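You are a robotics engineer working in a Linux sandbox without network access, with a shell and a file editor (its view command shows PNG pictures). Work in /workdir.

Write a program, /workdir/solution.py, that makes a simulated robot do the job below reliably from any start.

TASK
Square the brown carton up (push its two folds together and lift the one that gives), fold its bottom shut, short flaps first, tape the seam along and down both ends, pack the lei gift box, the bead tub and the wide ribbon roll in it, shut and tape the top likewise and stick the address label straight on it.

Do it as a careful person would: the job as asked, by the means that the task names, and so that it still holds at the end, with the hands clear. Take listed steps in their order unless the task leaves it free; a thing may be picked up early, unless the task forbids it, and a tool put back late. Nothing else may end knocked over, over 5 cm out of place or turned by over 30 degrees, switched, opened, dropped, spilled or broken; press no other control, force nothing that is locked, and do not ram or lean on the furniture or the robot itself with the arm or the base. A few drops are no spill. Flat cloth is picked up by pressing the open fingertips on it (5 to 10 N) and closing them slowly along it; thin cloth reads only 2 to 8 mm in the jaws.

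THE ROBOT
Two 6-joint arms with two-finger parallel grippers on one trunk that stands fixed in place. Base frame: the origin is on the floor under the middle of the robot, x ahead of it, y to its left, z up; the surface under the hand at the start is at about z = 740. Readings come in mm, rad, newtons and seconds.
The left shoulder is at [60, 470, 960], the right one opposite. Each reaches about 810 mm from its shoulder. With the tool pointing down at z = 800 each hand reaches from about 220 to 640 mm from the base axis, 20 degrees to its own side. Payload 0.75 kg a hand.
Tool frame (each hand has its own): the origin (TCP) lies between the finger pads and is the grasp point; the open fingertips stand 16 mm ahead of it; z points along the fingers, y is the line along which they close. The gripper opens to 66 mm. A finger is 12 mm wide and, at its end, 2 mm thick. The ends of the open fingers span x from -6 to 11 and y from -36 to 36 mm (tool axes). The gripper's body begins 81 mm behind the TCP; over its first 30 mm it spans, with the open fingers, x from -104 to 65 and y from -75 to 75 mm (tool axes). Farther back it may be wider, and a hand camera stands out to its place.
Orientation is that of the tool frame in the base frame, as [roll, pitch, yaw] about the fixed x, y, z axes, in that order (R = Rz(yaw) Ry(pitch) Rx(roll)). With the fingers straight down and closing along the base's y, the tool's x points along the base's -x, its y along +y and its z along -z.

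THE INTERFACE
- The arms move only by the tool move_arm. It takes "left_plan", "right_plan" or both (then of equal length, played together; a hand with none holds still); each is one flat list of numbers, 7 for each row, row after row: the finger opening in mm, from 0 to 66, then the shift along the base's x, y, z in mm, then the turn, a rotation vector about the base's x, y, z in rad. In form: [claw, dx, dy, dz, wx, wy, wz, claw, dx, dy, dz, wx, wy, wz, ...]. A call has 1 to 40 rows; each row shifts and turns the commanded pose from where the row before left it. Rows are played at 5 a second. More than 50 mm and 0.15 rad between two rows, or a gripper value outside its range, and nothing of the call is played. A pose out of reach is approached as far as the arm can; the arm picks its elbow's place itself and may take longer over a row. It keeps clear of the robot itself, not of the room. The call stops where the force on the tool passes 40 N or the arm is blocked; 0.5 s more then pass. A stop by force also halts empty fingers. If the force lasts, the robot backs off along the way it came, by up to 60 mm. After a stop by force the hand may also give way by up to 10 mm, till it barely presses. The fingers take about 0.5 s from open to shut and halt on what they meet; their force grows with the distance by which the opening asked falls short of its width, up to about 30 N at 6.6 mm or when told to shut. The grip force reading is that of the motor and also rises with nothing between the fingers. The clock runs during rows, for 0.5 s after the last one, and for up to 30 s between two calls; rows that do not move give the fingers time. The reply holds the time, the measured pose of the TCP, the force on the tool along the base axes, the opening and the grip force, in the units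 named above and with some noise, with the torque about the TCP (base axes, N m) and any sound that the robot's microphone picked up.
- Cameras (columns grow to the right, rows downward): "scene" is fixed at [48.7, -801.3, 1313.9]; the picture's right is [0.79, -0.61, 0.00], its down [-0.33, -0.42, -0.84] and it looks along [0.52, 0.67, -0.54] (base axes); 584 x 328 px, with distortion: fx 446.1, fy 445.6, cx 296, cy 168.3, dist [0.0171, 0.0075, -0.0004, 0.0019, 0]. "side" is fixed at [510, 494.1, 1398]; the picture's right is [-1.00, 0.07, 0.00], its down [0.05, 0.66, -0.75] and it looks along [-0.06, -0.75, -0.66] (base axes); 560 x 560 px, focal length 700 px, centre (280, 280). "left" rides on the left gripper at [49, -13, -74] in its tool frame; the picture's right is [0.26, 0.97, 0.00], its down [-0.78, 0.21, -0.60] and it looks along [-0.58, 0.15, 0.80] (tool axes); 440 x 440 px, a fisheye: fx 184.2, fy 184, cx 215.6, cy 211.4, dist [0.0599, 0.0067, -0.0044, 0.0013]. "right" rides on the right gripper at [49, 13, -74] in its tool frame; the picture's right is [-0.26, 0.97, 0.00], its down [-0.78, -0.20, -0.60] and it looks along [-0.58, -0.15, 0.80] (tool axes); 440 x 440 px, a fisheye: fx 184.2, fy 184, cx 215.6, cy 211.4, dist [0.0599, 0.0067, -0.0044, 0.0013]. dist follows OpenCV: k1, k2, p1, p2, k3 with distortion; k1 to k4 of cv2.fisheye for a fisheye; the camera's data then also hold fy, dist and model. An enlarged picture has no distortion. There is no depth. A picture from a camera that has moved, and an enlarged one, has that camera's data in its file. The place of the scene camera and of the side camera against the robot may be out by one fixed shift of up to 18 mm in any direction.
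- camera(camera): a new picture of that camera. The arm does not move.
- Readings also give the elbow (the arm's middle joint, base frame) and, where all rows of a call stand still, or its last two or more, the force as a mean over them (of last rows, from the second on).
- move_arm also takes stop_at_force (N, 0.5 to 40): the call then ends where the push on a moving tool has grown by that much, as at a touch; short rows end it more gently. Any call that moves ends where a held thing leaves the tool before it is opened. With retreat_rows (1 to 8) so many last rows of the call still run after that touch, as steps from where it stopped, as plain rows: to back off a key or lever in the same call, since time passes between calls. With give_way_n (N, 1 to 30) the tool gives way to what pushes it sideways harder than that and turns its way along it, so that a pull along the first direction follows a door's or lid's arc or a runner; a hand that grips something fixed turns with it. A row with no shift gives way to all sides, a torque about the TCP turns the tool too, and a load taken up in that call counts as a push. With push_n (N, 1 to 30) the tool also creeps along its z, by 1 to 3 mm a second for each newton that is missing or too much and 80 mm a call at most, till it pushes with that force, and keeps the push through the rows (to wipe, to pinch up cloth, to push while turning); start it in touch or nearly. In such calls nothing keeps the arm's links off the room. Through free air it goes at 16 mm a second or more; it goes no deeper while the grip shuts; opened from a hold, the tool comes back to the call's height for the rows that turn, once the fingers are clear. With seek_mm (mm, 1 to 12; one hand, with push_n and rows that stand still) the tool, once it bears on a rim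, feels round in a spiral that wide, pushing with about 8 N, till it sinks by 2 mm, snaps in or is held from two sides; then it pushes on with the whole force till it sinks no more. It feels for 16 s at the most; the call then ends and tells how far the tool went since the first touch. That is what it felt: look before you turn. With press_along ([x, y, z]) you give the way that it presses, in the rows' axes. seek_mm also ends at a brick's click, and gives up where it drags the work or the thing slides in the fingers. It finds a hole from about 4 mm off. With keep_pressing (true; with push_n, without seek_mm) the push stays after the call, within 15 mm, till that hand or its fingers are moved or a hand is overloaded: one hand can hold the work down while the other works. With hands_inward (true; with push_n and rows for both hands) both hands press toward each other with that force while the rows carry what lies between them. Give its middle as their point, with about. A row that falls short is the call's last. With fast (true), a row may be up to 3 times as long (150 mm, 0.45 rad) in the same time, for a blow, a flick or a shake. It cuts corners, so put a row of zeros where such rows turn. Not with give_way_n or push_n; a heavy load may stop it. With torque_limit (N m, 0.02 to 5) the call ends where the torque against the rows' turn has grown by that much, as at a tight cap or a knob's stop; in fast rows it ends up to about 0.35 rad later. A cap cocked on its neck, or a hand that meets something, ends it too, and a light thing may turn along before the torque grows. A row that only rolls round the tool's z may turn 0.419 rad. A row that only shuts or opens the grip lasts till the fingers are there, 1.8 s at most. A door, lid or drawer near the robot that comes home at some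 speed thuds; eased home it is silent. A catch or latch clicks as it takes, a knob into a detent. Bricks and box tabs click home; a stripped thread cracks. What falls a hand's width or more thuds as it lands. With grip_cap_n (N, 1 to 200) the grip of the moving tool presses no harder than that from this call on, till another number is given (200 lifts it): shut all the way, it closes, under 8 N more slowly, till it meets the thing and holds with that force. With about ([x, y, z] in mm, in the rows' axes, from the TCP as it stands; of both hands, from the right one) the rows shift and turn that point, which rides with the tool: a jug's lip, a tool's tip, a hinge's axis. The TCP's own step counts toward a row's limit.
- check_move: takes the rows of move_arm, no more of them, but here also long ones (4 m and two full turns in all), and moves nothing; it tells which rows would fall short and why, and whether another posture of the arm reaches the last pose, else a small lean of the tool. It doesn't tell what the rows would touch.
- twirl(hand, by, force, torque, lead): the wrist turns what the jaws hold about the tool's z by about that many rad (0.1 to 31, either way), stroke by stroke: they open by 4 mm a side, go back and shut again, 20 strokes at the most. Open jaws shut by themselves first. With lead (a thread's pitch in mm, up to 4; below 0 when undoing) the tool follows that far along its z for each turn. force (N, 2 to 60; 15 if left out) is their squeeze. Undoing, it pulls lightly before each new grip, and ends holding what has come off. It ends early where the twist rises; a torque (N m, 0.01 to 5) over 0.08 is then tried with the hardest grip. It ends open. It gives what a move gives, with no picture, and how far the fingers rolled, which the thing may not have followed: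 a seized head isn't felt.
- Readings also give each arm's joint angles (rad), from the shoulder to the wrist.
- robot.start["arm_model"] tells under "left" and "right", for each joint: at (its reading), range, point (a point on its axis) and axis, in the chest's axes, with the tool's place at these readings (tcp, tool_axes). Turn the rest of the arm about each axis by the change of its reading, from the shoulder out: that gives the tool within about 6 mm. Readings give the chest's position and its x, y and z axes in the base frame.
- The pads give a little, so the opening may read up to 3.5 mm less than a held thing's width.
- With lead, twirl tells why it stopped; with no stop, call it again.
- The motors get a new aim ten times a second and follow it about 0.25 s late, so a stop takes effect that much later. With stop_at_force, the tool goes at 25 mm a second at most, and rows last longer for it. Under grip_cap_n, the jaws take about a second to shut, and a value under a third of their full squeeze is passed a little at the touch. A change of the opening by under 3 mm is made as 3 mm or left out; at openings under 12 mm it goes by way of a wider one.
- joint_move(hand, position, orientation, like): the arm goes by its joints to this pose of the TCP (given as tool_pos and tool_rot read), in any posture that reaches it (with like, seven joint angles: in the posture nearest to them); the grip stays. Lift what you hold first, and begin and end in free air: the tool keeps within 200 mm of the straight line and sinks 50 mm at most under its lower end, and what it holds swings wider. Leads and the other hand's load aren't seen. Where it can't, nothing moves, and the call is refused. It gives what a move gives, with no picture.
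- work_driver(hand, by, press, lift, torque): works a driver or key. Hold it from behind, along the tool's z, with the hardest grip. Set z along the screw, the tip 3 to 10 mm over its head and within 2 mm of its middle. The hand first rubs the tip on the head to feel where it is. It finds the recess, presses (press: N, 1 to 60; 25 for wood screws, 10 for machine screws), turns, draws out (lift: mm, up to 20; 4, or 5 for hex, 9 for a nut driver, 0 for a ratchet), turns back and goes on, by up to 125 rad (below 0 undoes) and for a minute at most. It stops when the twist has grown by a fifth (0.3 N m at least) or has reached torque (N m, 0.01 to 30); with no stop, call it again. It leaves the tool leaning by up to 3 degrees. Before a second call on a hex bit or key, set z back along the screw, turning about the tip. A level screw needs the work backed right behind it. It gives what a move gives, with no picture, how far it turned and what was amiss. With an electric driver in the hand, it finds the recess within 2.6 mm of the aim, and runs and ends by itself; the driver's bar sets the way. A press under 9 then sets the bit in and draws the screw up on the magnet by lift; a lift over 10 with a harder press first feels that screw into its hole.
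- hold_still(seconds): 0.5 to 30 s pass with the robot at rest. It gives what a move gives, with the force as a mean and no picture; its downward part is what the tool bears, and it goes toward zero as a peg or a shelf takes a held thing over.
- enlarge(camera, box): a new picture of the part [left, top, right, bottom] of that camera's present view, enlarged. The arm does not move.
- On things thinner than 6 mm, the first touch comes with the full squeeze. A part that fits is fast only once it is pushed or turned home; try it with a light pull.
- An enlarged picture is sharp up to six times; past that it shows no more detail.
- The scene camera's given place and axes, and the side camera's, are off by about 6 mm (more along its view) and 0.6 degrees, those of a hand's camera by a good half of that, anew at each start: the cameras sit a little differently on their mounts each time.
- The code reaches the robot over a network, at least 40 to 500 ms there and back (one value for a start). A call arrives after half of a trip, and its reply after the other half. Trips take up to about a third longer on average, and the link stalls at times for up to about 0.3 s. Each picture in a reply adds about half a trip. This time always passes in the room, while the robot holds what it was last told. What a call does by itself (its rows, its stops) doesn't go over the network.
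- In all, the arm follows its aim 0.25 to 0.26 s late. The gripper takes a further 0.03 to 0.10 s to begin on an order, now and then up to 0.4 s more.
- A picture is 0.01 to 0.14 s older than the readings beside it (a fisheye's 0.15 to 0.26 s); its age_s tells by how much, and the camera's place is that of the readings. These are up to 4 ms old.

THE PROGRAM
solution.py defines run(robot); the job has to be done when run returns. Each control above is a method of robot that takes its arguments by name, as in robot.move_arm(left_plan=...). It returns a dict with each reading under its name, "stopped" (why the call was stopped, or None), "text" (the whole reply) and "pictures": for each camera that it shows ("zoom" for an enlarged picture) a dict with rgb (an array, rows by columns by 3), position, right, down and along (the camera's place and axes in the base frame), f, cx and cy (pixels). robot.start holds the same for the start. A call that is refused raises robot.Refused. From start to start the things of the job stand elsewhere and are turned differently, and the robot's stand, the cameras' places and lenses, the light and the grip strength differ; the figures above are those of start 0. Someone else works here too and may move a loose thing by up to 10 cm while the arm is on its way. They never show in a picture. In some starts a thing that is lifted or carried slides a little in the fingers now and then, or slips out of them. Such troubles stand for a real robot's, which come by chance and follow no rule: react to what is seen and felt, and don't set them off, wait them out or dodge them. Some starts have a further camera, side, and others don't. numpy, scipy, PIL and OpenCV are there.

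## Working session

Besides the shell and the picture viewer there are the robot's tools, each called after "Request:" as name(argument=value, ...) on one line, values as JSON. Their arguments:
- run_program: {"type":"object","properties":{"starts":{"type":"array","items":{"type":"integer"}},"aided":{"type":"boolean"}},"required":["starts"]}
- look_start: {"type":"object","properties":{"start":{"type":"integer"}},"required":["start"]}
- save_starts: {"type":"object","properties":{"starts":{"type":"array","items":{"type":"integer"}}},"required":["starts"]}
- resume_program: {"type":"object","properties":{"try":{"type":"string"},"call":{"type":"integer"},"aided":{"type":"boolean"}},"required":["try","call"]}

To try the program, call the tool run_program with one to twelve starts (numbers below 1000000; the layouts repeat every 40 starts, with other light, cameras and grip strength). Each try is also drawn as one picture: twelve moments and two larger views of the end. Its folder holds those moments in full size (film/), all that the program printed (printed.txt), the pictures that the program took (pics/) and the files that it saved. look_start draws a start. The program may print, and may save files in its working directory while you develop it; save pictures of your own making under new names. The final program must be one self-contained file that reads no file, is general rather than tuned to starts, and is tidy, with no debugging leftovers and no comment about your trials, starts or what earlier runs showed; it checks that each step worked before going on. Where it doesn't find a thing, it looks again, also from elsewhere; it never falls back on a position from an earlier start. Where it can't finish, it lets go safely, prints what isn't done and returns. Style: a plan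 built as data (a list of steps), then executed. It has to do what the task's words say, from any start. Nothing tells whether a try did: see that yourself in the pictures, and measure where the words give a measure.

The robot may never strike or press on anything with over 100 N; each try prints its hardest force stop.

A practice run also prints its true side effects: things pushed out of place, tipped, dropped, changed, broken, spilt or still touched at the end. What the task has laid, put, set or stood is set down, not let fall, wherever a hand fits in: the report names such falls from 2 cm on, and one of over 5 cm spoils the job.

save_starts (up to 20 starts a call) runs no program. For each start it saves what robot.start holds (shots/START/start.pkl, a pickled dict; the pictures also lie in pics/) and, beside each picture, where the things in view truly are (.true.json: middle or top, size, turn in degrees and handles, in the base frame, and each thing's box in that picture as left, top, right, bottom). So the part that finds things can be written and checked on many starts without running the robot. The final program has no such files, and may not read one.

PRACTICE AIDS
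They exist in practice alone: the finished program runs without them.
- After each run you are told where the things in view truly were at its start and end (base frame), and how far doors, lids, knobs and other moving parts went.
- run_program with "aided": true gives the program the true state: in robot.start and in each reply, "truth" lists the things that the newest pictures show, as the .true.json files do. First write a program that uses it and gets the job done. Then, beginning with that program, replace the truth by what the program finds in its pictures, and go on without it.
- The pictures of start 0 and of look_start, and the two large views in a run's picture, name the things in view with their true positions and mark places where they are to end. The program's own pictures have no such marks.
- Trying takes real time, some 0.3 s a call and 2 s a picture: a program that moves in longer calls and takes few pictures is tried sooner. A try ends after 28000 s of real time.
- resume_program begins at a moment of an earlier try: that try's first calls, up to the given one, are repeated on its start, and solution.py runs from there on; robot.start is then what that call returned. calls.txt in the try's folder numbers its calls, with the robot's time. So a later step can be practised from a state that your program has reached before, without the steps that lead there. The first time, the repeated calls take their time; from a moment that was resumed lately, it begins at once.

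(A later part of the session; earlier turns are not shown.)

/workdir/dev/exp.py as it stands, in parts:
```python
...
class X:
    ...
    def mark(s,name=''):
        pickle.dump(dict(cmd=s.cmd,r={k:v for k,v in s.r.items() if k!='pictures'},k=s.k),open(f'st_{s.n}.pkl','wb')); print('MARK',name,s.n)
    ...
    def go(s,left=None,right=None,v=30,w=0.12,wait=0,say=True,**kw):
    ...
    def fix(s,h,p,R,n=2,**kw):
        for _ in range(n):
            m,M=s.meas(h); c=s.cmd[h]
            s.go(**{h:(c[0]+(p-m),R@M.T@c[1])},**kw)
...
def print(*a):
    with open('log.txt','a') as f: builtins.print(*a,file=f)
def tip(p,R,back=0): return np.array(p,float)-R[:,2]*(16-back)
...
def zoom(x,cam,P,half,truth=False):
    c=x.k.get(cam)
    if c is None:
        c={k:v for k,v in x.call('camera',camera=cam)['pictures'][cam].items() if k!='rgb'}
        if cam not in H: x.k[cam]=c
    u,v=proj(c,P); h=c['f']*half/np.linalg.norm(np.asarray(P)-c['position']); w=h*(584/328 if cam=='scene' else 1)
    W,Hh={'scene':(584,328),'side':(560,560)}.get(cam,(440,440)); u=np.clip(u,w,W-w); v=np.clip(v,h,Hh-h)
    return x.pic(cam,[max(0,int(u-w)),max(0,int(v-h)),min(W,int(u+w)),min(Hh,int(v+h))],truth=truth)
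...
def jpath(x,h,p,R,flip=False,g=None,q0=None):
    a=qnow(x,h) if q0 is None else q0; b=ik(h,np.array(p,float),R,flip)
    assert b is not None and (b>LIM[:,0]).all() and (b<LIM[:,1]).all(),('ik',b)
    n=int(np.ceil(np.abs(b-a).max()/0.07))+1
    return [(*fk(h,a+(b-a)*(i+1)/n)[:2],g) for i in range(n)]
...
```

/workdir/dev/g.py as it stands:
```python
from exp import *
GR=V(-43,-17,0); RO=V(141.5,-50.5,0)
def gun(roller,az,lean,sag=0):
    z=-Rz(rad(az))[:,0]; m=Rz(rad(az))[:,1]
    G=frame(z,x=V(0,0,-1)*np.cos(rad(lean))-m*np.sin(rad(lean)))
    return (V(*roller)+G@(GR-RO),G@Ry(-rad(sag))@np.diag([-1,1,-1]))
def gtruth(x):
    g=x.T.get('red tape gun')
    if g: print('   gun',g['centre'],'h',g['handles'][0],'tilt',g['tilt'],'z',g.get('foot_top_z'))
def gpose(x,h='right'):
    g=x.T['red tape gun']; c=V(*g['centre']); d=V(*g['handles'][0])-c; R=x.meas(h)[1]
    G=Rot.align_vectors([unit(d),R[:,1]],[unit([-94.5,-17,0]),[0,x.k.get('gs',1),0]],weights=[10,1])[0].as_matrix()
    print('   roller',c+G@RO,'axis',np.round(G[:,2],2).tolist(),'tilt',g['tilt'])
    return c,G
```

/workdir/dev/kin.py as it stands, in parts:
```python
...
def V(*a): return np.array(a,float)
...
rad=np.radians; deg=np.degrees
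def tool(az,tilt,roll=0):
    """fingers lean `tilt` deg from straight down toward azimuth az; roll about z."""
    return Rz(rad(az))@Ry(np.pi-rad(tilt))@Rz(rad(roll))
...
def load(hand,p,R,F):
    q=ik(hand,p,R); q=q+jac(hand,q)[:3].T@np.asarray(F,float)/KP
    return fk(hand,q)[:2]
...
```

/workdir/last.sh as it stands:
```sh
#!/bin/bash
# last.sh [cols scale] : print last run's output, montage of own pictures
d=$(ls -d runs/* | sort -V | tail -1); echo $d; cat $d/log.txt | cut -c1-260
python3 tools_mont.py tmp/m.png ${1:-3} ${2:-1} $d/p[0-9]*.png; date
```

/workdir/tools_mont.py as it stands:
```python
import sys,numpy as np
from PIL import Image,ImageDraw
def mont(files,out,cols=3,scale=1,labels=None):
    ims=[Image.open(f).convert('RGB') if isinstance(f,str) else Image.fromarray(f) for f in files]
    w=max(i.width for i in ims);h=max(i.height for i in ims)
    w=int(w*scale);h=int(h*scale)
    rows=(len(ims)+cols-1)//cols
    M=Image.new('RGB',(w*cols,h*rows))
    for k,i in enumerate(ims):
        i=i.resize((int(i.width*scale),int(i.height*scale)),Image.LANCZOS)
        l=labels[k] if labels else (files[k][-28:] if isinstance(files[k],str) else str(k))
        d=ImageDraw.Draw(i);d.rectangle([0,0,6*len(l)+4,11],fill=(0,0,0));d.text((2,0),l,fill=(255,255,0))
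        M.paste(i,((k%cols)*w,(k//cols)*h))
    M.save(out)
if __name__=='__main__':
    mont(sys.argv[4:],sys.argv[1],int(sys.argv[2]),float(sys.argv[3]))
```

Request:
resume_program(try="019_start37", call=18, aided=true)

```text
start 37: the program ran to its end; ended at 74 s after 20 calls; force stops 0; side effects: order carton left is still touched; order gun is still touched; picture: runs/021_start37/film.png
truly, at the start (base frame, mm): brown carton middle [450.0, -117.0, 742.0], turned -90.0 degrees; lei gift box middle [335.0, 249.0, 763.0], turned 91.0 degrees; brown carton inside top [406.0, -117.0, 818.0], turned -90.0 degrees; bead tub middle [410.0, 205.0, 767.0], turned 89.0 degrees; wide ribbon roll middle [411.0, 287.0, 764.0], turned 79.0 degrees; address label middle [535.0, 173.0, 815.0], turned -70.0 degrees; brown carton left bottom flap middle [365.0, -82.0, 748.0], turned to 0.0 degrees (shut 90.0, open 0.0); brown carton front bottom flap middle [361.0, -117.0, 742.0], turned to 0.0 degrees (shut 90.0, open 0.0); brown carton left wall middle [450.0, -81.0, 748.0], turned to 2.0 degrees (shut 90.0, open 0.0); order tray middle [375.0, 248.0, 746.0], turned 89.0 degrees; brown carton back bottom flap middle [362.0, -267.0, 751.0], turned to 0.0 degrees (shut 90.0, open 0.0); brown carton left top flap middle [535.0, -81.0, 748.0], turned to 0.0 degrees (shut 90.0, open 0.0); label feeder middle [559.0, 182.0, 777.0], turned -70.0 degrees; brown carton front top flap middle [539.0, -116.0, 742.0], turned to 0.0 degrees (shut 90.0, open 0.0); brown carton back wall middle [451.0, -266.0, 751.0], turned to 178.0 degrees (shut 90.0, open 0.0); brown carton right bottom flap middle [366.0, -302.0, 744.0], turned to -0.0 degrees (shut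 90.0, open 0.0)
truly, at the end (base frame, mm): brown carton middle [454.0, -125.0, 742.0], turned -90.0 degrees; lei gift box middle [335.0, 249.0, 763.0], turned 91.0 degrees; brown carton inside top [410.0, -125.0, 818.0], turned -90.0 degrees; bead tub middle [410.0, 205.0, 767.0], turned 89.0 degrees; wide ribbon roll middle [411.0, 287.0, 764.0], turned 79.0 degrees; address label middle [535.0, 173.0, 815.0], turned -70.0 degrees; red tape gun middle [538.0, -291.0, 914.0], turned -97.0 degrees; brown carton left bottom flap middle [369.0, -90.0, 748.0], turned to 0.0 degrees (shut 90.0, open 0.0); brown carton left wall middle [454.0, -90.0, 748.0], turned to 2.0 degrees (shut 90.0, open 0.0); brown carton front bottom flap middle [365.0, -125.0, 742.0], turned to 0.0 degrees (shut 90.0, open 0.0); brown carton left top flap middle [539.0, -90.0, 748.0], turned to 0.0 degrees (shut 90.0, open 0.0); brown carton front top flap middle [543.0, -125.0, 742.0], turned to 0.0 degrees (shut 90.0, open 0.0); brown carton back top flap middle [543.0, -275.0, 751.0], turned to 0.5 degrees (shut 90.0, open 0.0); brown carton right top flap middle [539.0, -310.0, 744.0], turned to -0.1 degrees (shut 90.0, open 0.0); brown carton back wall middle [454.0, -275.0, 751.0], turned to 178.0 degrees (shut 90.0, open 0.0); brown carton right wall middle [454.0, -310.0, 744.0], turned to 2.0 degrees (shut 90.0, open 0.0)
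truly, parts that move: brown carton left bottom flap turns from 90 (shut) to 0 (open) degrees: 0 at the start, 0 to 0 on the way, 0 at the end; brown carton front bottom flap turns from 90 (shut) to 0 (open) degrees: 0 at the start, 0 to 0 on the way, 0 at the end; brown carton left wall turns from 90 (shut) to 0 (open) degrees: 2 at the start, 2 to 2 on the way, 2 at the end; brown carton back bottom flap turns from 90 (shut) to 0 (open) degrees: 0 at the start, 0 to 0 on the way, 0 at the end; brown carton left top flap turns from 90 (shut) to 0 (open) degrees: 0 at the start, 0 to 0 on the way, 0 at the end; brown carton front top flap turns from 90 (shut) to 0 (open) degrees: 0 at the start, 0 to 0 on the way, 0 at the end; brown carton back wall turns from 90 (shut) to 0 (open) degrees: 178 at the start, 178 to 178 on the way, 178 at the end; brown carton right bottom flap turns from 90 (shut) to 0 (open) degrees: -0 at the start, -0 to -0 on the way, -0 at the end
```

```bash
cd /workdir && ./last.sh 3 0.6
```

```text
runs/021_start37
19 t39 r p[ 466.3 -308.9  976. ] e[-3.7 -4.3 -0.9] er[ 0.3  2.2 -1.6] F[-1.8 -2.1 -2.8] w21.6 g32.4
   roller [ 452.8 -337.5  778.4] axis [-1.0, 0.02, 0.02] tilt 89
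[np.float64(12.652362387005905)]
22 t42 r p[ 468.7 -305.9  975.1] e[-1.3 -1.3  3.2] er[ 0.7  1.7 -1.3] F[-0.5  0.1 -2.1] w21.6 g32.3
   roller [ 461.1 -333.2  777.5] axis [-1.0, 0.01, -0.01] tilt 91
24 t46 r p[ 473.  -303.6  960.8] e[ 3.   1.  23.9] er[-0.4 -1.5 -1.1] F[ 0.1 -0.7 16.2] w21.6 g32.2
   roller [ 462.9 -336.6  764.2] axis [-1.0, 0.03, 0.01] tilt 90
MARK  25
time: 45.8
left_tool_pos: [397.8, -32.4, 764.2]
left_tool_rot: [-3.131, 0.813, 2.098]
left_force: [-1.0, 3.4, 11.8]
left_mean force: [-1.64, 3.14, 11.94]
left_torque: [0.04, -0.04, 0.01]
left_width: 0.0
left_finger_force: 26.1
left_joint angles: [0.955, 0.812, 0.0, 1.59, 2.32, 0.105, -2.384]
left_elbow: [209.8, 259.1, 1123.0]
right_tool_pos: [473.0, -303.6, 960.8]
right_tool_rot: [2.18, -1.241, 0.909]
right_force: [0.1, -0.7, 16.2]
right_mean force: [0.05, -1.04, 16.94]
right_torque: [-0.1, 0.16, 0.04]
right_width: 21.6
right_finger_force: 32.2
right_joint angles: [0.696, 0.18, 0.0, 2.356, -2.175, 0.986, -0.771]
right_elbow: [146.0, -397.9, 1244.1]
right joints allow a turn about the tool's z of: [3.665, -2.269]
chest position: [-0.4, 0.2, 960.0]
chest axes: [[1.0, 0.0, 0.0004], [0.0, 1.0, -0.0002], [-0.0004, 0.0002, 1.0]]
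26 t50 r p[ 475.2 -279.1  959.1] e[ 5.2 -4.5 22.2] er[-4.  -1.2 -1. ] F[-1.3 -3.2 17.1] w21.6 g32.4
   roller [ 463.1 -329.3  764.8] axis [-1.0, 0.03, 0.02] tilt 90
28 t54 r p[ 474.8 -239.2  955.8] e[ 4.8 -4.6 18.9] er[-5.3 -0.7 -0.6] F[-0.2 -3.7 14.3] w22.8 g33.5
   roller [ 459.7 -306.8  764.8] axis [-1.0, 0.03, 0.03] tilt 89
30 t57 r p[ 467.1 -238.7  964.5] e[ -2.9  -4.1 -12.4] er[-1.3  2.8 -1.9] F[ 0.4  0.9 -7. ] w21.6 g32.3
   roller [ 452.4 -274.   766. ] axis [-1.0, 0.03, 0.03] tilt 89
32 t61 r p[ 545.  -306.   973.8] e[-5.  -1.4 -3.1] er[-0.1  2.3 -1.7] F[-3.  -0.9 -3.3] w21.6 g32.6
33 t65 r p[ 552.2 -301.3  961.4] e[ 2.2  3.3 24.5] er[-0.4 -1.5 -0.9] F[ 0.   0.  14.8] w21.6 g32.2
   roller [ 540.2 -333.3  764.3] axis [-1.0, 0.03, 0.02] tilt 90
35 t71 r p[ 554.6 -250.9  957.5] e[ 4.6 -6.3 20.6] er[-4.3 -0.8 -1. ] F[-1.7 -3.2 12.7] w22.4 g33.2
   roller [ 540.4 -307.5  764. ] axis [-1.0, 0.03, 0.03] tilt 89
37 t74 r p[ 547.9 -248.1  961.6] e[ -2.1  -3.5 -15.3] er[-1.4  3.  -1.9] F[ 1.8  0.2 -4.9] w21.6 g32.2
   roller [ 533.2 -281.7  764.1] axis [-1.0, 0.03, 0.03] tilt 89
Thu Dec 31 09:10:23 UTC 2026
```

View /workdir/tmp/m.png

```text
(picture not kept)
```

```bash
cd /workdir
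cat > solution.py <<'EOF'
import sys; sys.path.insert(0,'/workdir/dev')
from g import *
def run(robot):
    x=X(robot,('019_start37',18)); S=[13]
    def mv(X0,y,z,lean,v=8,pic=True,wait=2):
        r=x.go(right=gun((X0,y,z),90,lean,S[0]),v=v,w=0.06,wait=wait)
        if pic: zoom(x,'side',V(X0+10,y,770),70); return gpose(x)
    RL=tool(-60,45,0)
    x.go(left=[(tip(V(400,-30,790),RL),),(tip(V(380,60,900),RL),)])
    x.go(right=jpath(x,'right',*gun((440,-200,860),90,15,13),False))
    c,G=mv(440,-90,795,15); S[0]+=deg(np.arcsin(G[2,2]))*-1; print(S)
    c,G=mv(440,-90,785,15); y=-90+(-90-(c+G@RO)[1])
    mv(440,y,755,15,wait=10); x.mark()
    mv(380,y,755,15,v=3)
    mv(340,y,755,15,v=3)
    mv(340,y,810,15)
    mv(440,y,810,-30,pic=False)
    mv(440,y,750,-30,wait=10)
    mv(400,y,755,-10,v=3)
    mv(400,y,810,15)
EOF
python3 dev/mock.py
```

```text
call 19 left {'jump'} [-49.  14. 113. -45.  11.  53.]
call 27 right {'reach', 'limit[1]'} [53. 71. 27. 95. 36. 66.]
call 28 right {'reach'} [53. 71. 27. 95. 36. 66.]
call 30 right {'reach', 'limit[1]'} [ 59.  68.  35. 105.  31.  56.]
call 36 right {'reach'} [58. 69. 24. 87. 31. 86.]
call 37 right {'reach'} [58. 69. 24. 87. 31. 86.]
call 39 right {'reach'} [58. 69. 24. 87. 31. 86.]
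call 41 right {'reach', 'limit[1]'} [58. 72. 16. 80. 32. 85.]
mock ok
```

Request:
resume_program(try="019_start37", call=18, aided=true)

```text
start 37: the program ran to its end; ended at 102 s after 23 calls; force stops 0; side effects: order gun is still touched; picture: runs/022_start37/film.png
truly, at the start (base frame, mm): brown carton middle [450.0, -117.0, 742.0], turned -90.0 degrees; lei gift box middle [335.0, 249.0, 763.0], turned 91.0 degrees; brown carton inside top [406.0, -117.0, 818.0], turned -90.0 degrees; bead tub middle [410.0, 205.0, 767.0], turned 89.0 degrees; wide ribbon roll middle [411.0, 287.0, 764.0], turned 79.0 degrees; address label middle [535.0, 173.0, 815.0], turned -70.0 degrees; brown carton left bottom flap middle [365.0, -82.0, 748.0], turned to 0.0 degrees (shut 90.0, open 0.0); brown carton front bottom flap middle [361.0, -117.0, 742.0], turned to 0.0 degrees (shut 90.0, open 0.0); brown carton left wall middle [450.0, -81.0, 748.0], turned to 2.0 degrees (shut 90.0, open 0.0); order tray middle [375.0, 248.0, 746.0], turned 89.0 degrees; brown carton back bottom flap middle [362.0, -267.0, 751.0], turned to 0.0 degrees (shut 90.0, open 0.0); brown carton left top flap middle [535.0, -81.0, 748.0], turned to 0.0 degrees (shut 90.0, open 0.0); label feeder middle [559.0, 182.0, 777.0], turned -70.0 degrees; brown carton front top flap middle [539.0, -116.0, 742.0], turned to 0.0 degrees (shut 90.0, open 0.0); brown carton back wall middle [451.0, -266.0, 751.0], turned to 178.0 degrees (shut 90.0, open 0.0); brown carton right bottom flap middle [366.0, -302.0, 744.0], turned to -0.0 degrees (shut 90.0, open 0.0)
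truly, at the end (base frame, mm): brown carton middle [451.0, -119.0, 742.0], turned -89.0 degrees; lei gift box middle [335.0, 249.0, 763.0], turned 91.0 degrees; brown carton inside top [406.0, -119.0, 818.0], turned -89.0 degrees; bead tub middle [410.0, 205.0, 767.0], turned 89.0 degrees; wide ribbon roll middle [411.0, 287.0, 764.0], turned 79.0 degrees; address label middle [535.0, 173.0, 815.0], turned -70.0 degrees; red tape gun middle [424.0, -92.0, 948.0], turned -9.0 degrees; brown carton left bottom flap middle [365.0, -85.0, 748.0], turned to 0.3 degrees (shut 90.0, open 0.0); order tray middle [375.0, 248.0, 746.0], turned 89.0 degrees; brown carton left wall middle [450.0, -83.0, 748.0], turned to 2.0 degrees (shut 90.0, open 0.0); label feeder middle [559.0, 182.0, 777.0], turned -70.0 degrees; brown carton front bottom flap middle [362.0, -120.0, 742.0], turned to 0.0 degrees (shut 90.0, open 0.0); brown carton left top flap middle [535.0, -82.0, 748.0], turned to 0.0 degrees (shut 90.0, open 0.0); brown carton front top flap middle [539.0, -117.0, 742.0], turned to 0.0 degrees (shut 90.0, open 0.0); brown carton back bottom flap middle [364.0, -270.0, 751.0], turned to 0.0 degrees (shut 90.0, open 0.0); brown carton back wall middle [453.0, -268.0, 751.0], turned to 178.0 degrees (shut 90.0, open 0.0)
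truly, parts that move: brown carton left bottom flap turns from 90 (shut) to 0 (open) degrees: 0 at the start, 0 to 0.4 on the way, 0.3 at the end; brown carton front bottom flap turns from 90 (shut) to 0 (open) degrees: 0 at the start, 0 to 0 on the way, 0 at the end; brown carton left wall turns from 90 (shut) to 0 (open) degrees: 2 at the start, 2 to 2 on the way, 2 at the end; brown carton back bottom flap turns from 90 (shut) to 0 (open) degrees: 0 at the start, 0 to 0 on the way, 0 at the end; brown carton left top flap turns from 90 (shut) to 0 (open) degrees: 0 at the start, 0 to 0 on the way, 0 at the end; brown carton front top flap turns from 90 (shut) to 0 (open) degrees: 0 at the start, 0 to 0 on the way, 0 at the end; brown carton back wall turns from 90 (shut) to 0 (open) degrees: 178 at the start, 178 to 178 on the way, 178 at the end; brown carton right bottom flap turns from 90 (shut) to 0 (open) degrees: -0 at the start, -0 to -0 on the way, -0 at the end
```

```bash
cd /workdir && ./last.sh 5 0.45
```

```text
runs/022_start37
19 t38 l p[373.3  68.8 903.8] e[-1.  -1.  -7.5] er[ 0.3  1.1 -0.2] F[ 1.6 -2.3 -1.8] w0.0 g25.7
21 t52 r p[ 419.7 -201.5 1042.4] e[-4.9 -1.5 -4.5] er[-2.1  1.5 -0.8] F[-3.7 -0.9 -3.1] w21.6 g31.6
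22 t56 r p[420.1 -93.8 977.4] e[-4.5 -3.8 -4.5] er[-1.9  2.2 -1.1] F[-2.6 -3.  -2.3] w21.6 g32.0
   roller [444.8 -98.1 792.7] axis [-0.0, -1.0, -0.05] tilt 94
[np.float64(15.645216178721093)]
25 t58 r p[421.9 -93.4 969.5] e[-2.7 -3.4 -2.4] er[-1.5  1.6 -1.2] F[-2.7 -1.2 -3.2] w21.6 g32.6
   roller [ 447.6 -103.4  785.5] axis [-0.01, -1.0, -0.02] tilt 92
27 t63 r p[423.  -79.1 948.1] e[-1.6 -2.5  6.2] er[-0.8  0.9 -1.2] F[-2.  -1.3  4.5] w21.6 g32.4
   roller [451.  -89.2 763.3] axis [-0.01, -1.0, -0.02] tilt 93
MARK  28
29 t68 r p[367.9 -77.5 948.6] e[ 3.3 -0.9  6.7] er[-0.4 -1.3 -0.9] F[3.2 2.5 4.4] w21.6 g32.2
   roller [404.3 -89.  762.9] axis [-0.01, -1.0, -0.01] tilt 92
31 t73 r p[326.4 -77.2 949.4] e[ 1.8 -0.6  7.5] er[-0.4 -0.8 -1. ] F[2.9 0.8 3.1] w21.6 g32.2
   roller [360.9 -90.4 762. ] axis [-0.02, -1.0, 0.0] tilt 92
33 t76 r p[321.7 -79.9 982.7] e[ -2.9  -3.3 -14.2] er[-2.7  2.6 -1.4] F[ 0.9  1.2 -7.1] w21.6 g32.3
   roller [343.1 -96.7 796.9] axis [-0.02, -1.0, 0.03] tilt 90
35 t84 r p[555.1 -77.4 944.8] e[-6.2 -0.8 -8.2] er[-2.8  0.3 -0.1] F[-4.5 -2.3 -2.3] w21.6 g32.1
36 t88 r p[556.3 -76.8 895.4] e[-5.  -0.2  2.4] er[-2.   2.1 -0.6] F[0.  0.9 1.6] w21.6 g32.8
   roller [442.6 -75.7 761.5] axis [-0.06, -1.0, -0.04] tilt 93
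38 t97 r p[465.9 -78.  927.1] e[ 0.9 -1.4 -3.8] er[-1.7  4.2 -1.6] F[4.5 2.4 0.8] w21.8 g32.0
   roller [397.8 -88.4 761.3] axis [-0.03, -1.0, 0.0] tilt 90
40 t102 r p[385.6 -77.8 983.6] e[  1.   -1.2 -13.3] er[-2.6  2.7 -1. ] F[ 5.1  1.9 -5.1] w21.6 g31.5
   roller [404.2 -97.5 799.2] axis [-0.02, -1.0, 0.04] tilt 89
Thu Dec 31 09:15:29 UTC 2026
```

View /workdir/tmp/m.png

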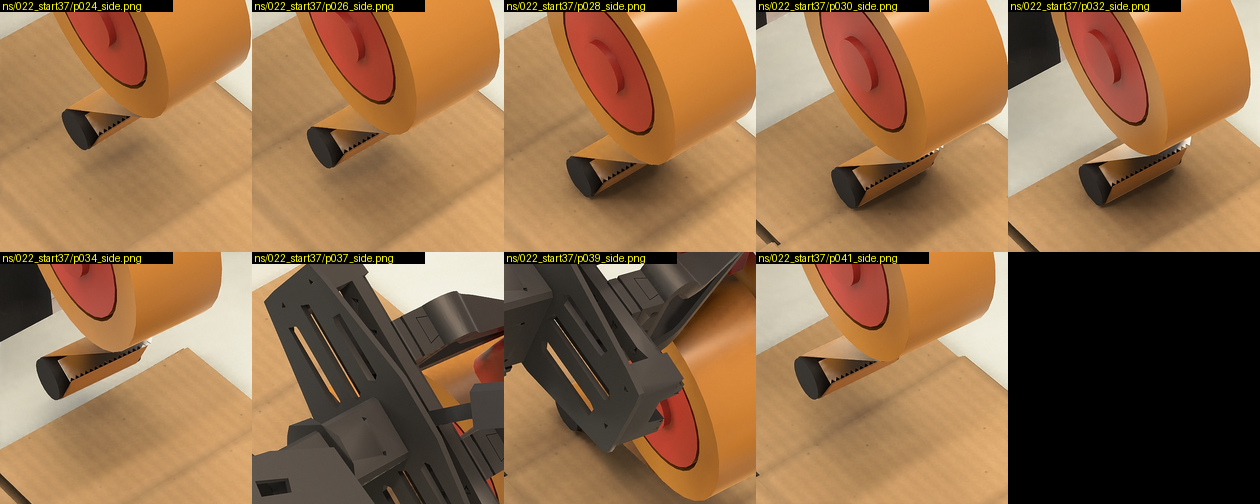

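```bash
cd /workdir
cat > solution.py <<'EOF'
import sys; sys.path.insert(0,'/workdir/dev')
from exp import *
def run(robot):
    x=X(robot,('009_start37',15))
    RL=tool(-25,47,0); RR=tool(90,45,90)
    x.go(left=(tip(V(336,-135,830),RL),RL,0),right=(tip(V(350,-395,850),RR),RR,0))
    x.go(left=(tip(V(336,-135,765),RL),),right=(tip(V(350,-395,745),RR),),v=15)
    x.fix('left',tip(V(336,-135,762),RL),RL,1); d=x.cmd['left'][0]-tip(V(336,-135,762),RL); d[2]=0
    x.go(left=load('left',tip(V(336,-135,750),RL)+d,RL,(0,0,-10)),right=(tip(V(350,-390,733),RR),),v=6)
    x.go(right=(tip(V(350,-356,733),RR),),v=4)
    zoom(x,'side',V(400,-200,780),230,True)
    def arc(a,r=130,X0=350): return (tip(V(X0,-227-r*np.cos(rad(a)),737+(r+20)*np.sin(rad(a))),RR),)
    x.go(right=[arc(a) for a in range(1,10,1)]); zoom(x,'side',V(400,-200,780),230,True); x.mark()
    x.go(left=load('left',tip(V(336,-205,744),RL)+d,RL,(0,0,-10)),v=4); zoom(x,'side',V(400,-200,780),230,True); x.mark()
    x.go(right=[arc(a) for a in range(10,31,2)]); zoom(x,'side',V(400,-200,780),230,True); x.mark()
    x.go(right=[arc(a,130-(a-30)*.7) for a in range(32,61,2)]); zoom(x,'side',V(400,-200,780),230,True); x.mark()
    x.go(right=[arc(a,109) for a in range(62,91,2)]); zoom(x,'side',V(400,-200,780),230,True); x.mark()
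EOF
python3 dev/mock.py
```

```text
Traceback (most recent call last):
  File "/workdir/dev/mock.py", line 43, in <module>
    runpy.run_path('/workdir/solution.py')['run'](Mock()); print('mock ok')
    ~~~~~~~~~~~~~~~~~~~~~~~~~~~~~~~~~~~~~~~~~~~~~^^^^^^^^
  File "/workdir/solution.py", line 14, in run
    x.go(left=load('left',tip(V(336,-205,744),RL)+d,RL,(0,0,-10)),v=4); zoom(x,'side',V(400,-200,780),230,True); x.mark()
              ~~~~^^^^^^^^^^^^^^^^^^^^^^^^^^^^^^^^^^^^^^^^^^^^^^^
  File "/workdir/dev/kin.py", line 42, in load
    q=ik(hand,p,R); q=q+jac(hand,q)[:3].T@np.asarray(F,float)/KP
                        ~~~^^^^^^^^
  File "/workdir/dev/kin.py", line 37, in jac
    p,R,_,_=fk(hand,q); J=np.zeros((6,6))
            ~~^^^^^^^^
  File "/workdir/dev/kin.py", line 24, in fk
    A=Rz(q[0]); e=SH[hand]+A@Ry(q[1]+OFF)@V(0,0,L1); B=A@Ry(q[1]+q[2]); w=e+B@V(0,0,L2)
         ~^^^
TypeError: 'NoneType' object is not subscriptable
```

Request:
resume_program(try="009_start37", call=15, aided=true)

```text
start 37: the program crashed; ended at 39 s after 9 calls; force stops 0; side effects: order carton left bottom is still touched; order carton right bottom is still touched; picture: runs/023_start37/film.png
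truly, at the start (base frame, mm): brown carton middle [450.0, -117.0, 742.0], turned -90.0 degrees; lei gift box middle [335.0, 249.0, 763.0], turned 91.0 degrees; brown carton inside top [406.0, -117.0, 818.0], turned -90.0 degrees; bead tub middle [410.0, 205.0, 767.0], turned 89.0 degrees; wide ribbon roll middle [411.0, 287.0, 764.0], turned 79.0 degrees; address label middle [535.0, 173.0, 815.0], turned -70.0 degrees; brown carton left bottom flap middle [365.0, -82.0, 748.0], turned to 0.0 degrees (shut 90.0, open 0.0); brown carton front bottom flap middle [361.0, -117.0, 742.0], turned to 0.0 degrees (shut 90.0, open 0.0); brown carton left wall middle [450.0, -81.0, 748.0], turned to 2.0 degrees (shut 90.0, open 0.0); order tray middle [375.0, 248.0, 746.0], turned 89.0 degrees; brown carton back bottom flap middle [362.0, -267.0, 751.0], turned to 0.0 degrees (shut 90.0, open 0.0); brown carton left top flap middle [535.0, -81.0, 748.0], turned to 0.0 degrees (shut 90.0, open 0.0); label feeder middle [559.0, 182.0, 777.0], turned -70.0 degrees; brown carton front top flap middle [539.0, -116.0, 742.0], turned to 0.0 degrees (shut 90.0, open 0.0); brown carton back wall middle [451.0, -266.0, 751.0], turned to 178.0 degrees (shut 90.0, open 0.0); brown carton right bottom flap middle [366.0, -302.0, 744.0], turned to -0.0 degrees (shut 90.0, open 0.0)
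truly, at the end (base frame, mm): brown carton middle [451.0, -119.0, 747.0], turned -90.0 degrees; lei gift box middle [335.0, 249.0, 763.0], turned 91.0 degrees; brown carton inside top [409.0, -120.0, 825.0], turned -90.0 degrees; bead tub middle [410.0, 205.0, 767.0], turned 89.0 degrees; wide ribbon roll middle [411.0, 287.0, 764.0], turned 79.0 degrees; address label middle [535.0, 173.0, 815.0], turned -70.0 degrees; brown carton front bottom flap middle [362.0, -120.0, 745.0], turned to -8.0 degrees (shut 90.0, open 0.0); brown carton left bottom flap middle [366.0, -85.0, 752.0], turned to 8.1 degrees (shut 90.0, open 0.0); brown carton right bottom flap middle [368.0, -305.0, 758.0], turned to 7.3 degrees (shut 90.0, open 0.0); brown carton back bottom flap middle [364.0, -270.0, 765.0], turned to -7.3 degrees (shut 90.0, open 0.0); brown carton right wall middle [452.0, -305.0, 750.0], turned to 2.0 degrees (shut 90.0, open 0.0); brown carton left wall middle [451.0, -84.0, 753.0], turned to 2.0 degrees (shut 90.0, open 0.0); brown carton back wall middle [452.0, -269.0, 756.0], turned to 178.0 degrees (shut 90.0, open 0.0); brown carton right top flap middle [537.0, -304.0, 746.0], turned to 0.0 degrees (shut 90.0, open 0.0); brown carton left top flap middle [536.0, -84.0, 750.0], turned to 0.0 degrees (shut 90.0, open 0.0); brown carton front top flap middle [539.0, -119.0, 743.0], turned to 0.2 degrees (shut 90.0, open 0.0)
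truly, parts that move: brown carton left bottom flap turns from 90 (shut) to 0 (open) degrees: 0 at the start, 0 to 8.1 on the way, 8.1 at the end; brown carton front bottom flap turns from 90 (shut) to 0 (open) degrees: 0 at the start, -8 to 0 on the way, -8 at the end; brown carton left wall turns from 90 (shut) to 0 (open) degrees: 2 at the start, 2 to 2 on the way, 2 at the end; brown carton back bottom flap turns from 90 (shut) to 0 (open) degrees: 0 at the start, -7.3 to 0 on the way, -7.3 at the end; brown carton left top flap turns from 90 (shut) to 0 (open) degrees: 0 at the start, 0 to 0 on the way, 0 at the end; brown carton front top flap turns from 90 (shut) to 0 (open) degrees: 0 at the start, 0 to 0.2 on the way, 0.2 at the end; brown carton back wall turns from 90 (shut) to 0 (open) degrees: 178 at the start, 178 to 178 on the way, 178 at the end; brown carton right bottom flap turns from 90 (shut) to 0 (open) degrees: -0 at the start, -0.1 to 7.3 on the way, 7.3 at the end
Traceback (most recent call last):
  File "solution.py", line 14, in run
    x.go(left=load('left',tip(V(336,-205,744),RL)+d,RL,(0,0,-10)),v=4); zoom(x,'side',V(400,-200,780),230,True); x.mark()
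              ~~~~^^^^^^^^^^^^^^^^^^^^^^^^^^^^^^^^^^^^^^^^^^^^^^^
  File "/workdir/dev/kin.py", line 42, in load
    q=ik(hand,p,R); q=q+jac(hand,q)[:3].T@np.asarray(F,float)/KP
                        ~~~^^^^^^^^
  File "/workdir/dev/kin.py", line 37, in jac
    p,R,_,_=fk(hand,q); J=np.zeros((6,6))
            ~~^^^^^^^^
  File "/workdir/dev/kin.py", line 24, in fk
    A=Rz(q[0]); e=SH[hand]+A@Ry(q[1]+OFF)@V(0,0,L1); B=A@Ry(q[1]+q[2]); w=e+B@V(0,0,L2)
         ~^^^
TypeError: 'NoneType' object is not subscriptable
```

```bash
cd /workdir && ./last.sh 3 0.6
```

```text
runs/023_start37
16 t27 l p[ 324.8 -123.9  837.7] e[-0.6  6.2 -3.2] er[ 0.5  0.4 -0.3] F[-1.3  4.1  0.2] w0.0 g24.7
16 t27 r p[ 351.  -408.7  868.5] e[ 1.  -2.4  7.2] er[ 0.5 -0.3 -0.6] F[ 0.  -0.6  0.2] w0.0 g17.9
17 t29 l p[ 325.8 -125.4  773.3] e[ 0.4  4.7 -2.6] er[ 0.5  0.2 -0.2] F[-0.5  4.6  1.7] w0.0 g24.6
17 t29 r p[ 344.9 -405.3  765.1] e[-5.1  1.   8.8] er[ 1.1  0.4 -0.5] F[-1.4  0.4  1.8] w0.0 g17.6
18 t30 l p[ 326.4 -130.1  771.8] e[ 1.4  4.6 -3.7] er[ 0.1  0.1 -0.2] F[-1.3  5.   1.9] w0.0 g25.4
19 t32 l p[ 327.1 -133.   771. ] e[ 5.4 -8.4 32.6] er[-2.5 -2.3 -0.9] F[-3.1 10.  22. ] w0.0 g24.9
19 t32 r p[ 346.4 -400.9  752.7] e[-3.6  0.4  8.4] er[ 1.1  0.4 -0.6] F[-2.5 -0.4  3.5] w0.0 g18.3
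20 t35 r p[ 351.9 -379.6  752.6] e[  1.9 -12.3   8.3] er[ 1.1 -0.1 -2.4] F[ -4.6 -14.8  15.6] w0.0 g17.9
22 TRUTH Bb=0 Bf=0 Bl=0 Br=0 Tf=0 Tl=0 Tr=0 wb=178 wl=2 wr=2 ('carton', [451.0, -119.0, 742.0], -90.0, 0)
23 t39 r p[ 351.6 -379.4  769. ] e[  1.6 -12.7  -2.8] er[ 0.   0.3 -2.5] F[  3.7  -7.1 -12.1] w0.0 g17.9
24 TRUTH Bb=-7 Bf=-8 Bl=8 Br=7 Tf=0 Tl=0 Tr=0 wb=178 wl=2 wr=2 ('carton', [451.0, -119.0, 747.0], -90.0, 2)
MARK  24
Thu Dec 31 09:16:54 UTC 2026
```

View /workdir/tmp/m.png

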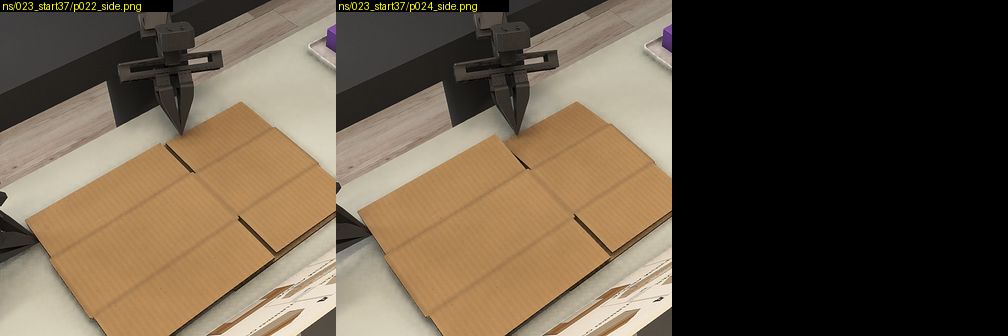

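```bash
cd /workdir && cat > solution.py <<'EOF'
import sys; sys.path.insert(0,'/workdir/dev')
from exp import *
def run(robot):
    x=X(robot,('023_start37',24))
    RL=tool(-35,47,0); RR=tool(90,45,90)
    def arc(a,r=130,X0=350): return (tip(V(X0,-227-r*np.cos(rad(a)),737+(r+20)*np.sin(rad(a))),RR),)
    def look(): zoom(x,'side',V(400,-200,780),230,True); x.mark()
    x.go(left=load('left',tip(V(333,-135,752),RL),RL,(0,0,-5)),v=4)
    x.go(left=load('left',tip(V(333,-195,748),RL),RL,(0,0,-6)),v=4); look()
    x.go(right=[arc(a) for a in range(10,21,2)]); look()
    x.go(right=[arc(a) for a in range(22,31,2)]); look()
    x.go(right=[arc(a,130-(a-30)*.7) for a in range(32,61,2)]); look()
    x.go(right=[arc(a,109) for a in range(62,91,2)]); look()
EOF
python3 dev/mock.py
```

```text
call 26 left {'limit[1]'} [-76.  76.  33.  44.  44. -66.]
mock ok
```

```bash
cd /workdir && sed -i 's/RL=tool(-35,47,0)/RL=tool(-42,47,0)/' solution.py && python3 dev/mock.py
```

```text
call 26 left {'limit[1]'} [-74.  71.  42.  44.  35. -62.]
mock ok
```

Request:
resume_program(try="023_start37", call=24, aided=true)

```text
start 37: the program crashed; ended at 54 s after 10 calls; force stops 1, the hardest at 44 N; side effects: order carton left bottom is still touched; order carton back bottom is still touched; picture: runs/024_start37/film.png
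truly, at the start (base frame, mm): brown carton middle [450.0, -117.0, 742.0], turned -90.0 degrees; lei gift box middle [335.0, 249.0, 763.0], turned 91.0 degrees; brown carton inside top [406.0, -117.0, 818.0], turned -90.0 degrees; bead tub middle [410.0, 205.0, 767.0], turned 89.0 degrees; wide ribbon roll middle [411.0, 287.0, 764.0], turned 79.0 degrees; address label middle [535.0, 173.0, 815.0], turned -70.0 degrees; brown carton left bottom flap middle [365.0, -82.0, 748.0], turned to 0.0 degrees (shut 90.0, open 0.0); brown carton front bottom flap middle [361.0, -117.0, 742.0], turned to 0.0 degrees (shut 90.0, open 0.0); brown carton left wall middle [450.0, -81.0, 748.0], turned to 2.0 degrees (shut 90.0, open 0.0); order tray middle [375.0, 248.0, 746.0], turned 89.0 degrees; brown carton back bottom flap middle [362.0, -267.0, 751.0], turned to 0.0 degrees (shut 90.0, open 0.0); brown carton left top flap middle [535.0, -81.0, 748.0], turned to 0.0 degrees (shut 90.0, open 0.0); label feeder middle [559.0, 182.0, 777.0], turned -70.0 degrees; brown carton front top flap middle [539.0, -116.0, 742.0], turned to 0.0 degrees (shut 90.0, open 0.0); brown carton back wall middle [451.0, -266.0, 751.0], turned to 178.0 degrees (shut 90.0, open 0.0); brown carton right bottom flap middle [366.0, -302.0, 744.0], turned to -0.0 degrees (shut 90.0, open 0.0)
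truly, at the end (base frame, mm): brown carton middle [532.0, -133.0, 761.0], turned -99.0 degrees; lei gift box middle [335.0, 249.0, 763.0], turned 91.0 degrees; brown carton inside top [490.0, -113.0, 837.0], turned -99.0 degrees; bead tub middle [410.0, 205.0, 767.0], turned 89.0 degrees; wide ribbon roll middle [411.0, 287.0, 764.0], turned 79.0 degrees; address label middle [535.0, 173.0, 815.0], turned -70.0 degrees; brown carton front bottom flap middle [444.0, -120.0, 761.0], turned to -1.5 degrees (shut 90.0, open 0.0); brown carton left bottom flap middle [453.0, -85.0, 762.0], turned to 1.8 degrees (shut 90.0, open 0.0); brown carton right bottom flap middle [421.0, -300.0, 797.0], turned to -0.0 degrees (shut 90.0, open 0.0); brown carton back bottom flap middle [423.0, -263.0, 805.0], turned to -10.3 degrees (shut 90.0, open 0.0); brown carton left wall middle [537.0, -98.0, 762.0], turned to 2.4 degrees (shut 90.0, open 0.0); brown carton right wall middle [504.0, -313.0, 796.0], turned to 2.4 degrees (shut 90.0, open 0.0); brown carton back wall middle [510.0, -277.0, 797.0], turned to 177.6 degrees (shut 90.0, open 0.0); brown carton front top flap middle [619.0, -146.0, 761.0], turned to 1.3 degrees (shut 90.0, open 0.0); brown carton left top flap middle [621.0, -110.0, 762.0], turned to -1.3 degrees (shut 90.0, open 0.0); brown carton right top flap middle [588.0, -325.0, 796.0], turned to 0.8 degrees (shut 90.0, open 0.0)
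truly, parts that move: brown carton left bottom flap turns from 90 (shut) to 0 (open) degrees: 0 at the start, 0 to 8.1 on the way, 1.8 at the end; brown carton front bottom flap turns from 90 (shut) to 0 (open) degrees: 0 at the start, -8 to 0 on the way, -1.5 at the end; brown carton left wall turns from 90 (shut) to 0 (open) degrees: 2 at the start, 2 to 2.4 on the way, 2.4 at the end; brown carton back bottom flap turns from 90 (shut) to 0 (open) degrees: 0 at the start, -10.4 to 0 on the way, -10.3 at the end; brown carton left top flap turns from 90 (shut) to 0 (open) degrees: 0 at the start, -1.3 to 0 on the way, -1.3 at the end; brown carton front top flap turns from 90 (shut) to 0 (open) degrees: 0 at the start, 0 to 1.8 on the way, 1.3 at the end; brown carton back wall turns from 90 (shut) to 0 (open) degrees: 178 at the start, 177.6 to 178 on the way, 177.6 at the end; brown carton right bottom flap turns from 90 (shut) to 0 (open) degrees: -0 at the start, -0 to 8.2 on the way, -0 at the end
Traceback (most recent call last):
  File "solution.py", line 12, in run
    x.go(right=[arc(a,130-(a-30)*.7) for a in range(32,61,2)]); look()
    ~~~~^^^^^^^^^^^^^^^^^^^^^^^^^^^^^^^^^^^^^^^^^^^^^^^^^^^^^^
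  File "/workdir/dev/exp.py", line 47, in go
    if getattr(s,'stops',0)>1: s.pic('side',truth=True); s.pic('scene'); raise RuntimeError('stops')
                                                                         ^^^^^^^^^^^^^^^^^^^^^^^^^^^
RuntimeError: stops
```

```bash
cd /workdir && ./last.sh 3 0.6
```

```text
runs/024_start37
25 t41 l p[ 326.1 -128.8  769.2] e[ 3.3 -6.8 17.4] er[-2.  -0.9 -0.4] F[-1.   0.8 14.2] w0.0 g24.9
26 t44 l p[ 353.8 -170.4  766.9] e[30.8  9.  24.5] er[-1.7 -1.1  2.3] F[-8.  27.1 23.3] w0.0 g25.0
27 TRUTH Bb=-8 Bf=-4 Bl=4 Br=8 Tf=1 Tl=0 Tr=0 wb=178 wl=2 wr=2 ('carton', [470.0, -128.0, 744.0], -88.0, 2)
MARK  27
28 t47 r p[ 358.3 -392.9  793.1] e[  8.3 -32.4  -6.5] er[-1.1 -0.1 -5.7] F[  5.5 -20.9 -18.5] w0.0 g17.4
29 TRUTH Bb=-8 Bf=-4 Bl=4 Br=8 Tf=1 Tl=-1 Tr=0 wb=178 wl=2 wr=2 ('carton', [473.0, -131.0, 751.0], -88.0, 4)
MARK  29
STOPPED stopped in row 5 (left hand): the force on the tool passed its limit at 44 N (the readings are from after the 
30 t49 r p[ 359.9 -394.3  804.9] e[0. 0. 0.] er[0. 0. 0.] F[-0.6 -0.8  0.3] w0.0 g18.1
31 TRUTH Bb=-8 Bf=-4 Bl=4 Br=0 Tf=1 Tl=-1 wb=177 wl=2 wr=2 ('carton', [476.0, -132.0, 753.0], -88.0, 5) ('pe gun', [438.0, -602.0, 769.0], -2.0, 0)
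MARK  31
STOPPED stopped in row 12 (right hand): the arm was blocked; the commanded pose is now the measured one
33 TRUTH Bb=-10 Bf=-1 Bl=1 Br=0 Tf=1 Tl=-1 Tr=0 wb=177 wl=2 wr=2 ('carton', [532.0, -133.0, 761.0], -99.0, 10)
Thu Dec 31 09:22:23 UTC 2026
```

View /workdir/tmp/m.png

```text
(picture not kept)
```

```bash
cd /workdir
python3 - <<'EOF'
import json,glob,numpy as np
from PIL import Image,ImageDraw
M=Image.new('RGB',(8*200,5*150),'white'); d=ImageDraw.Draw(M); names=set()
for s in range(40):
    T={}
    for f in glob.glob(f'shots/{s}/pics/*.true.json'):
        for t in json.load(open(f))['things']: T[t['name']]=t
    names|=set(T)
    ox,oy=(s%8)*200,(s//8)*150
    P=lambda x,y:(ox+90-y/5.6,oy+150-(x-50)/5.6)
    def rect(c,sz,yaw,col,off=(0,0)):
        a=np.radians(yaw);R=np.array([[np.cos(a),-np.sin(a)],[np.sin(a),np.cos(a)]])
        d.polygon([P(*(np.array(c[:2])+R@(np.array(off)+np.array([i*sz[0]/2,j*sz[1]/2])))) for i,j in((-1,-1),(1,-1),(1,1),(-1,1))],outline=col)
    d.rectangle([ox,oy,ox+200,oy+150],outline='gray'); d.text((ox+3,oy+2),str(s),fill='black')
    d.line([P(170,500),P(170,-600)],fill='gray'); d.line([P(50,0),P(850,0)],fill=(220,220,220))
    for r in(600,):
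        for sy in(470,-470): d.line([P(60+r*np.cos(a),sy-np.sign(sy)*r*np.sin(a)) for a in np.linspace(0,1.5,20)],fill=(150,220,150))
    if 'brown carton' in T: t=T['brown carton']; rect(t['centre'],(370,254),t['yaw'],'brown',(75,0))
    for n,t in T.items():
        if 'carton' in n or 'centre' not in t or 'size' not in t: continue
        rect(t['centre'],t['size'],t.get('yaw',0),'red' if 'gun' in n else 'blue')
M.save('tmp/m.png'); print(names)
EOF
python3 -c "import mujoco" ; python3 -c "import numba"; which gcc g++ cc
```

```text
{'address label', 'brown carton back bottom flap', 'brown carton right top flap', 'lei gift box', 'brown carton right wall', 'brown carton right bottom flap', 'label feeder', 'brown carton back wall', 'order tray', 'brown carton left wall', 'brown carton left bottom flap', 'brown carton back top flap', 'brown carton front bottom flap', 'brown carton front top flap', 'brown carton', 'brown carton inside', 'brown carton left top flap', 'wide ribbon roll', 'bead tub', 'carton leaflet'}Traceback (most recent call last):
  File "<string>", line 1, in <module>
    import numba
ModuleNotFoundError: No module named 'numba'
which: no gcc in (/usr/local/sbin:/usr/local/bin:/usr/sbin:/usr/bin:/sbin:/bin)
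which: no g++ in (/usr/local/sbin:/usr/local/bin:/usr/sbin:/usr/bin:/sbin:/bin)
which: no cc in (/usr/local/sbin:/usr/local/bin:/usr/sbin:/usr/bin:/sbin:/bin)
```

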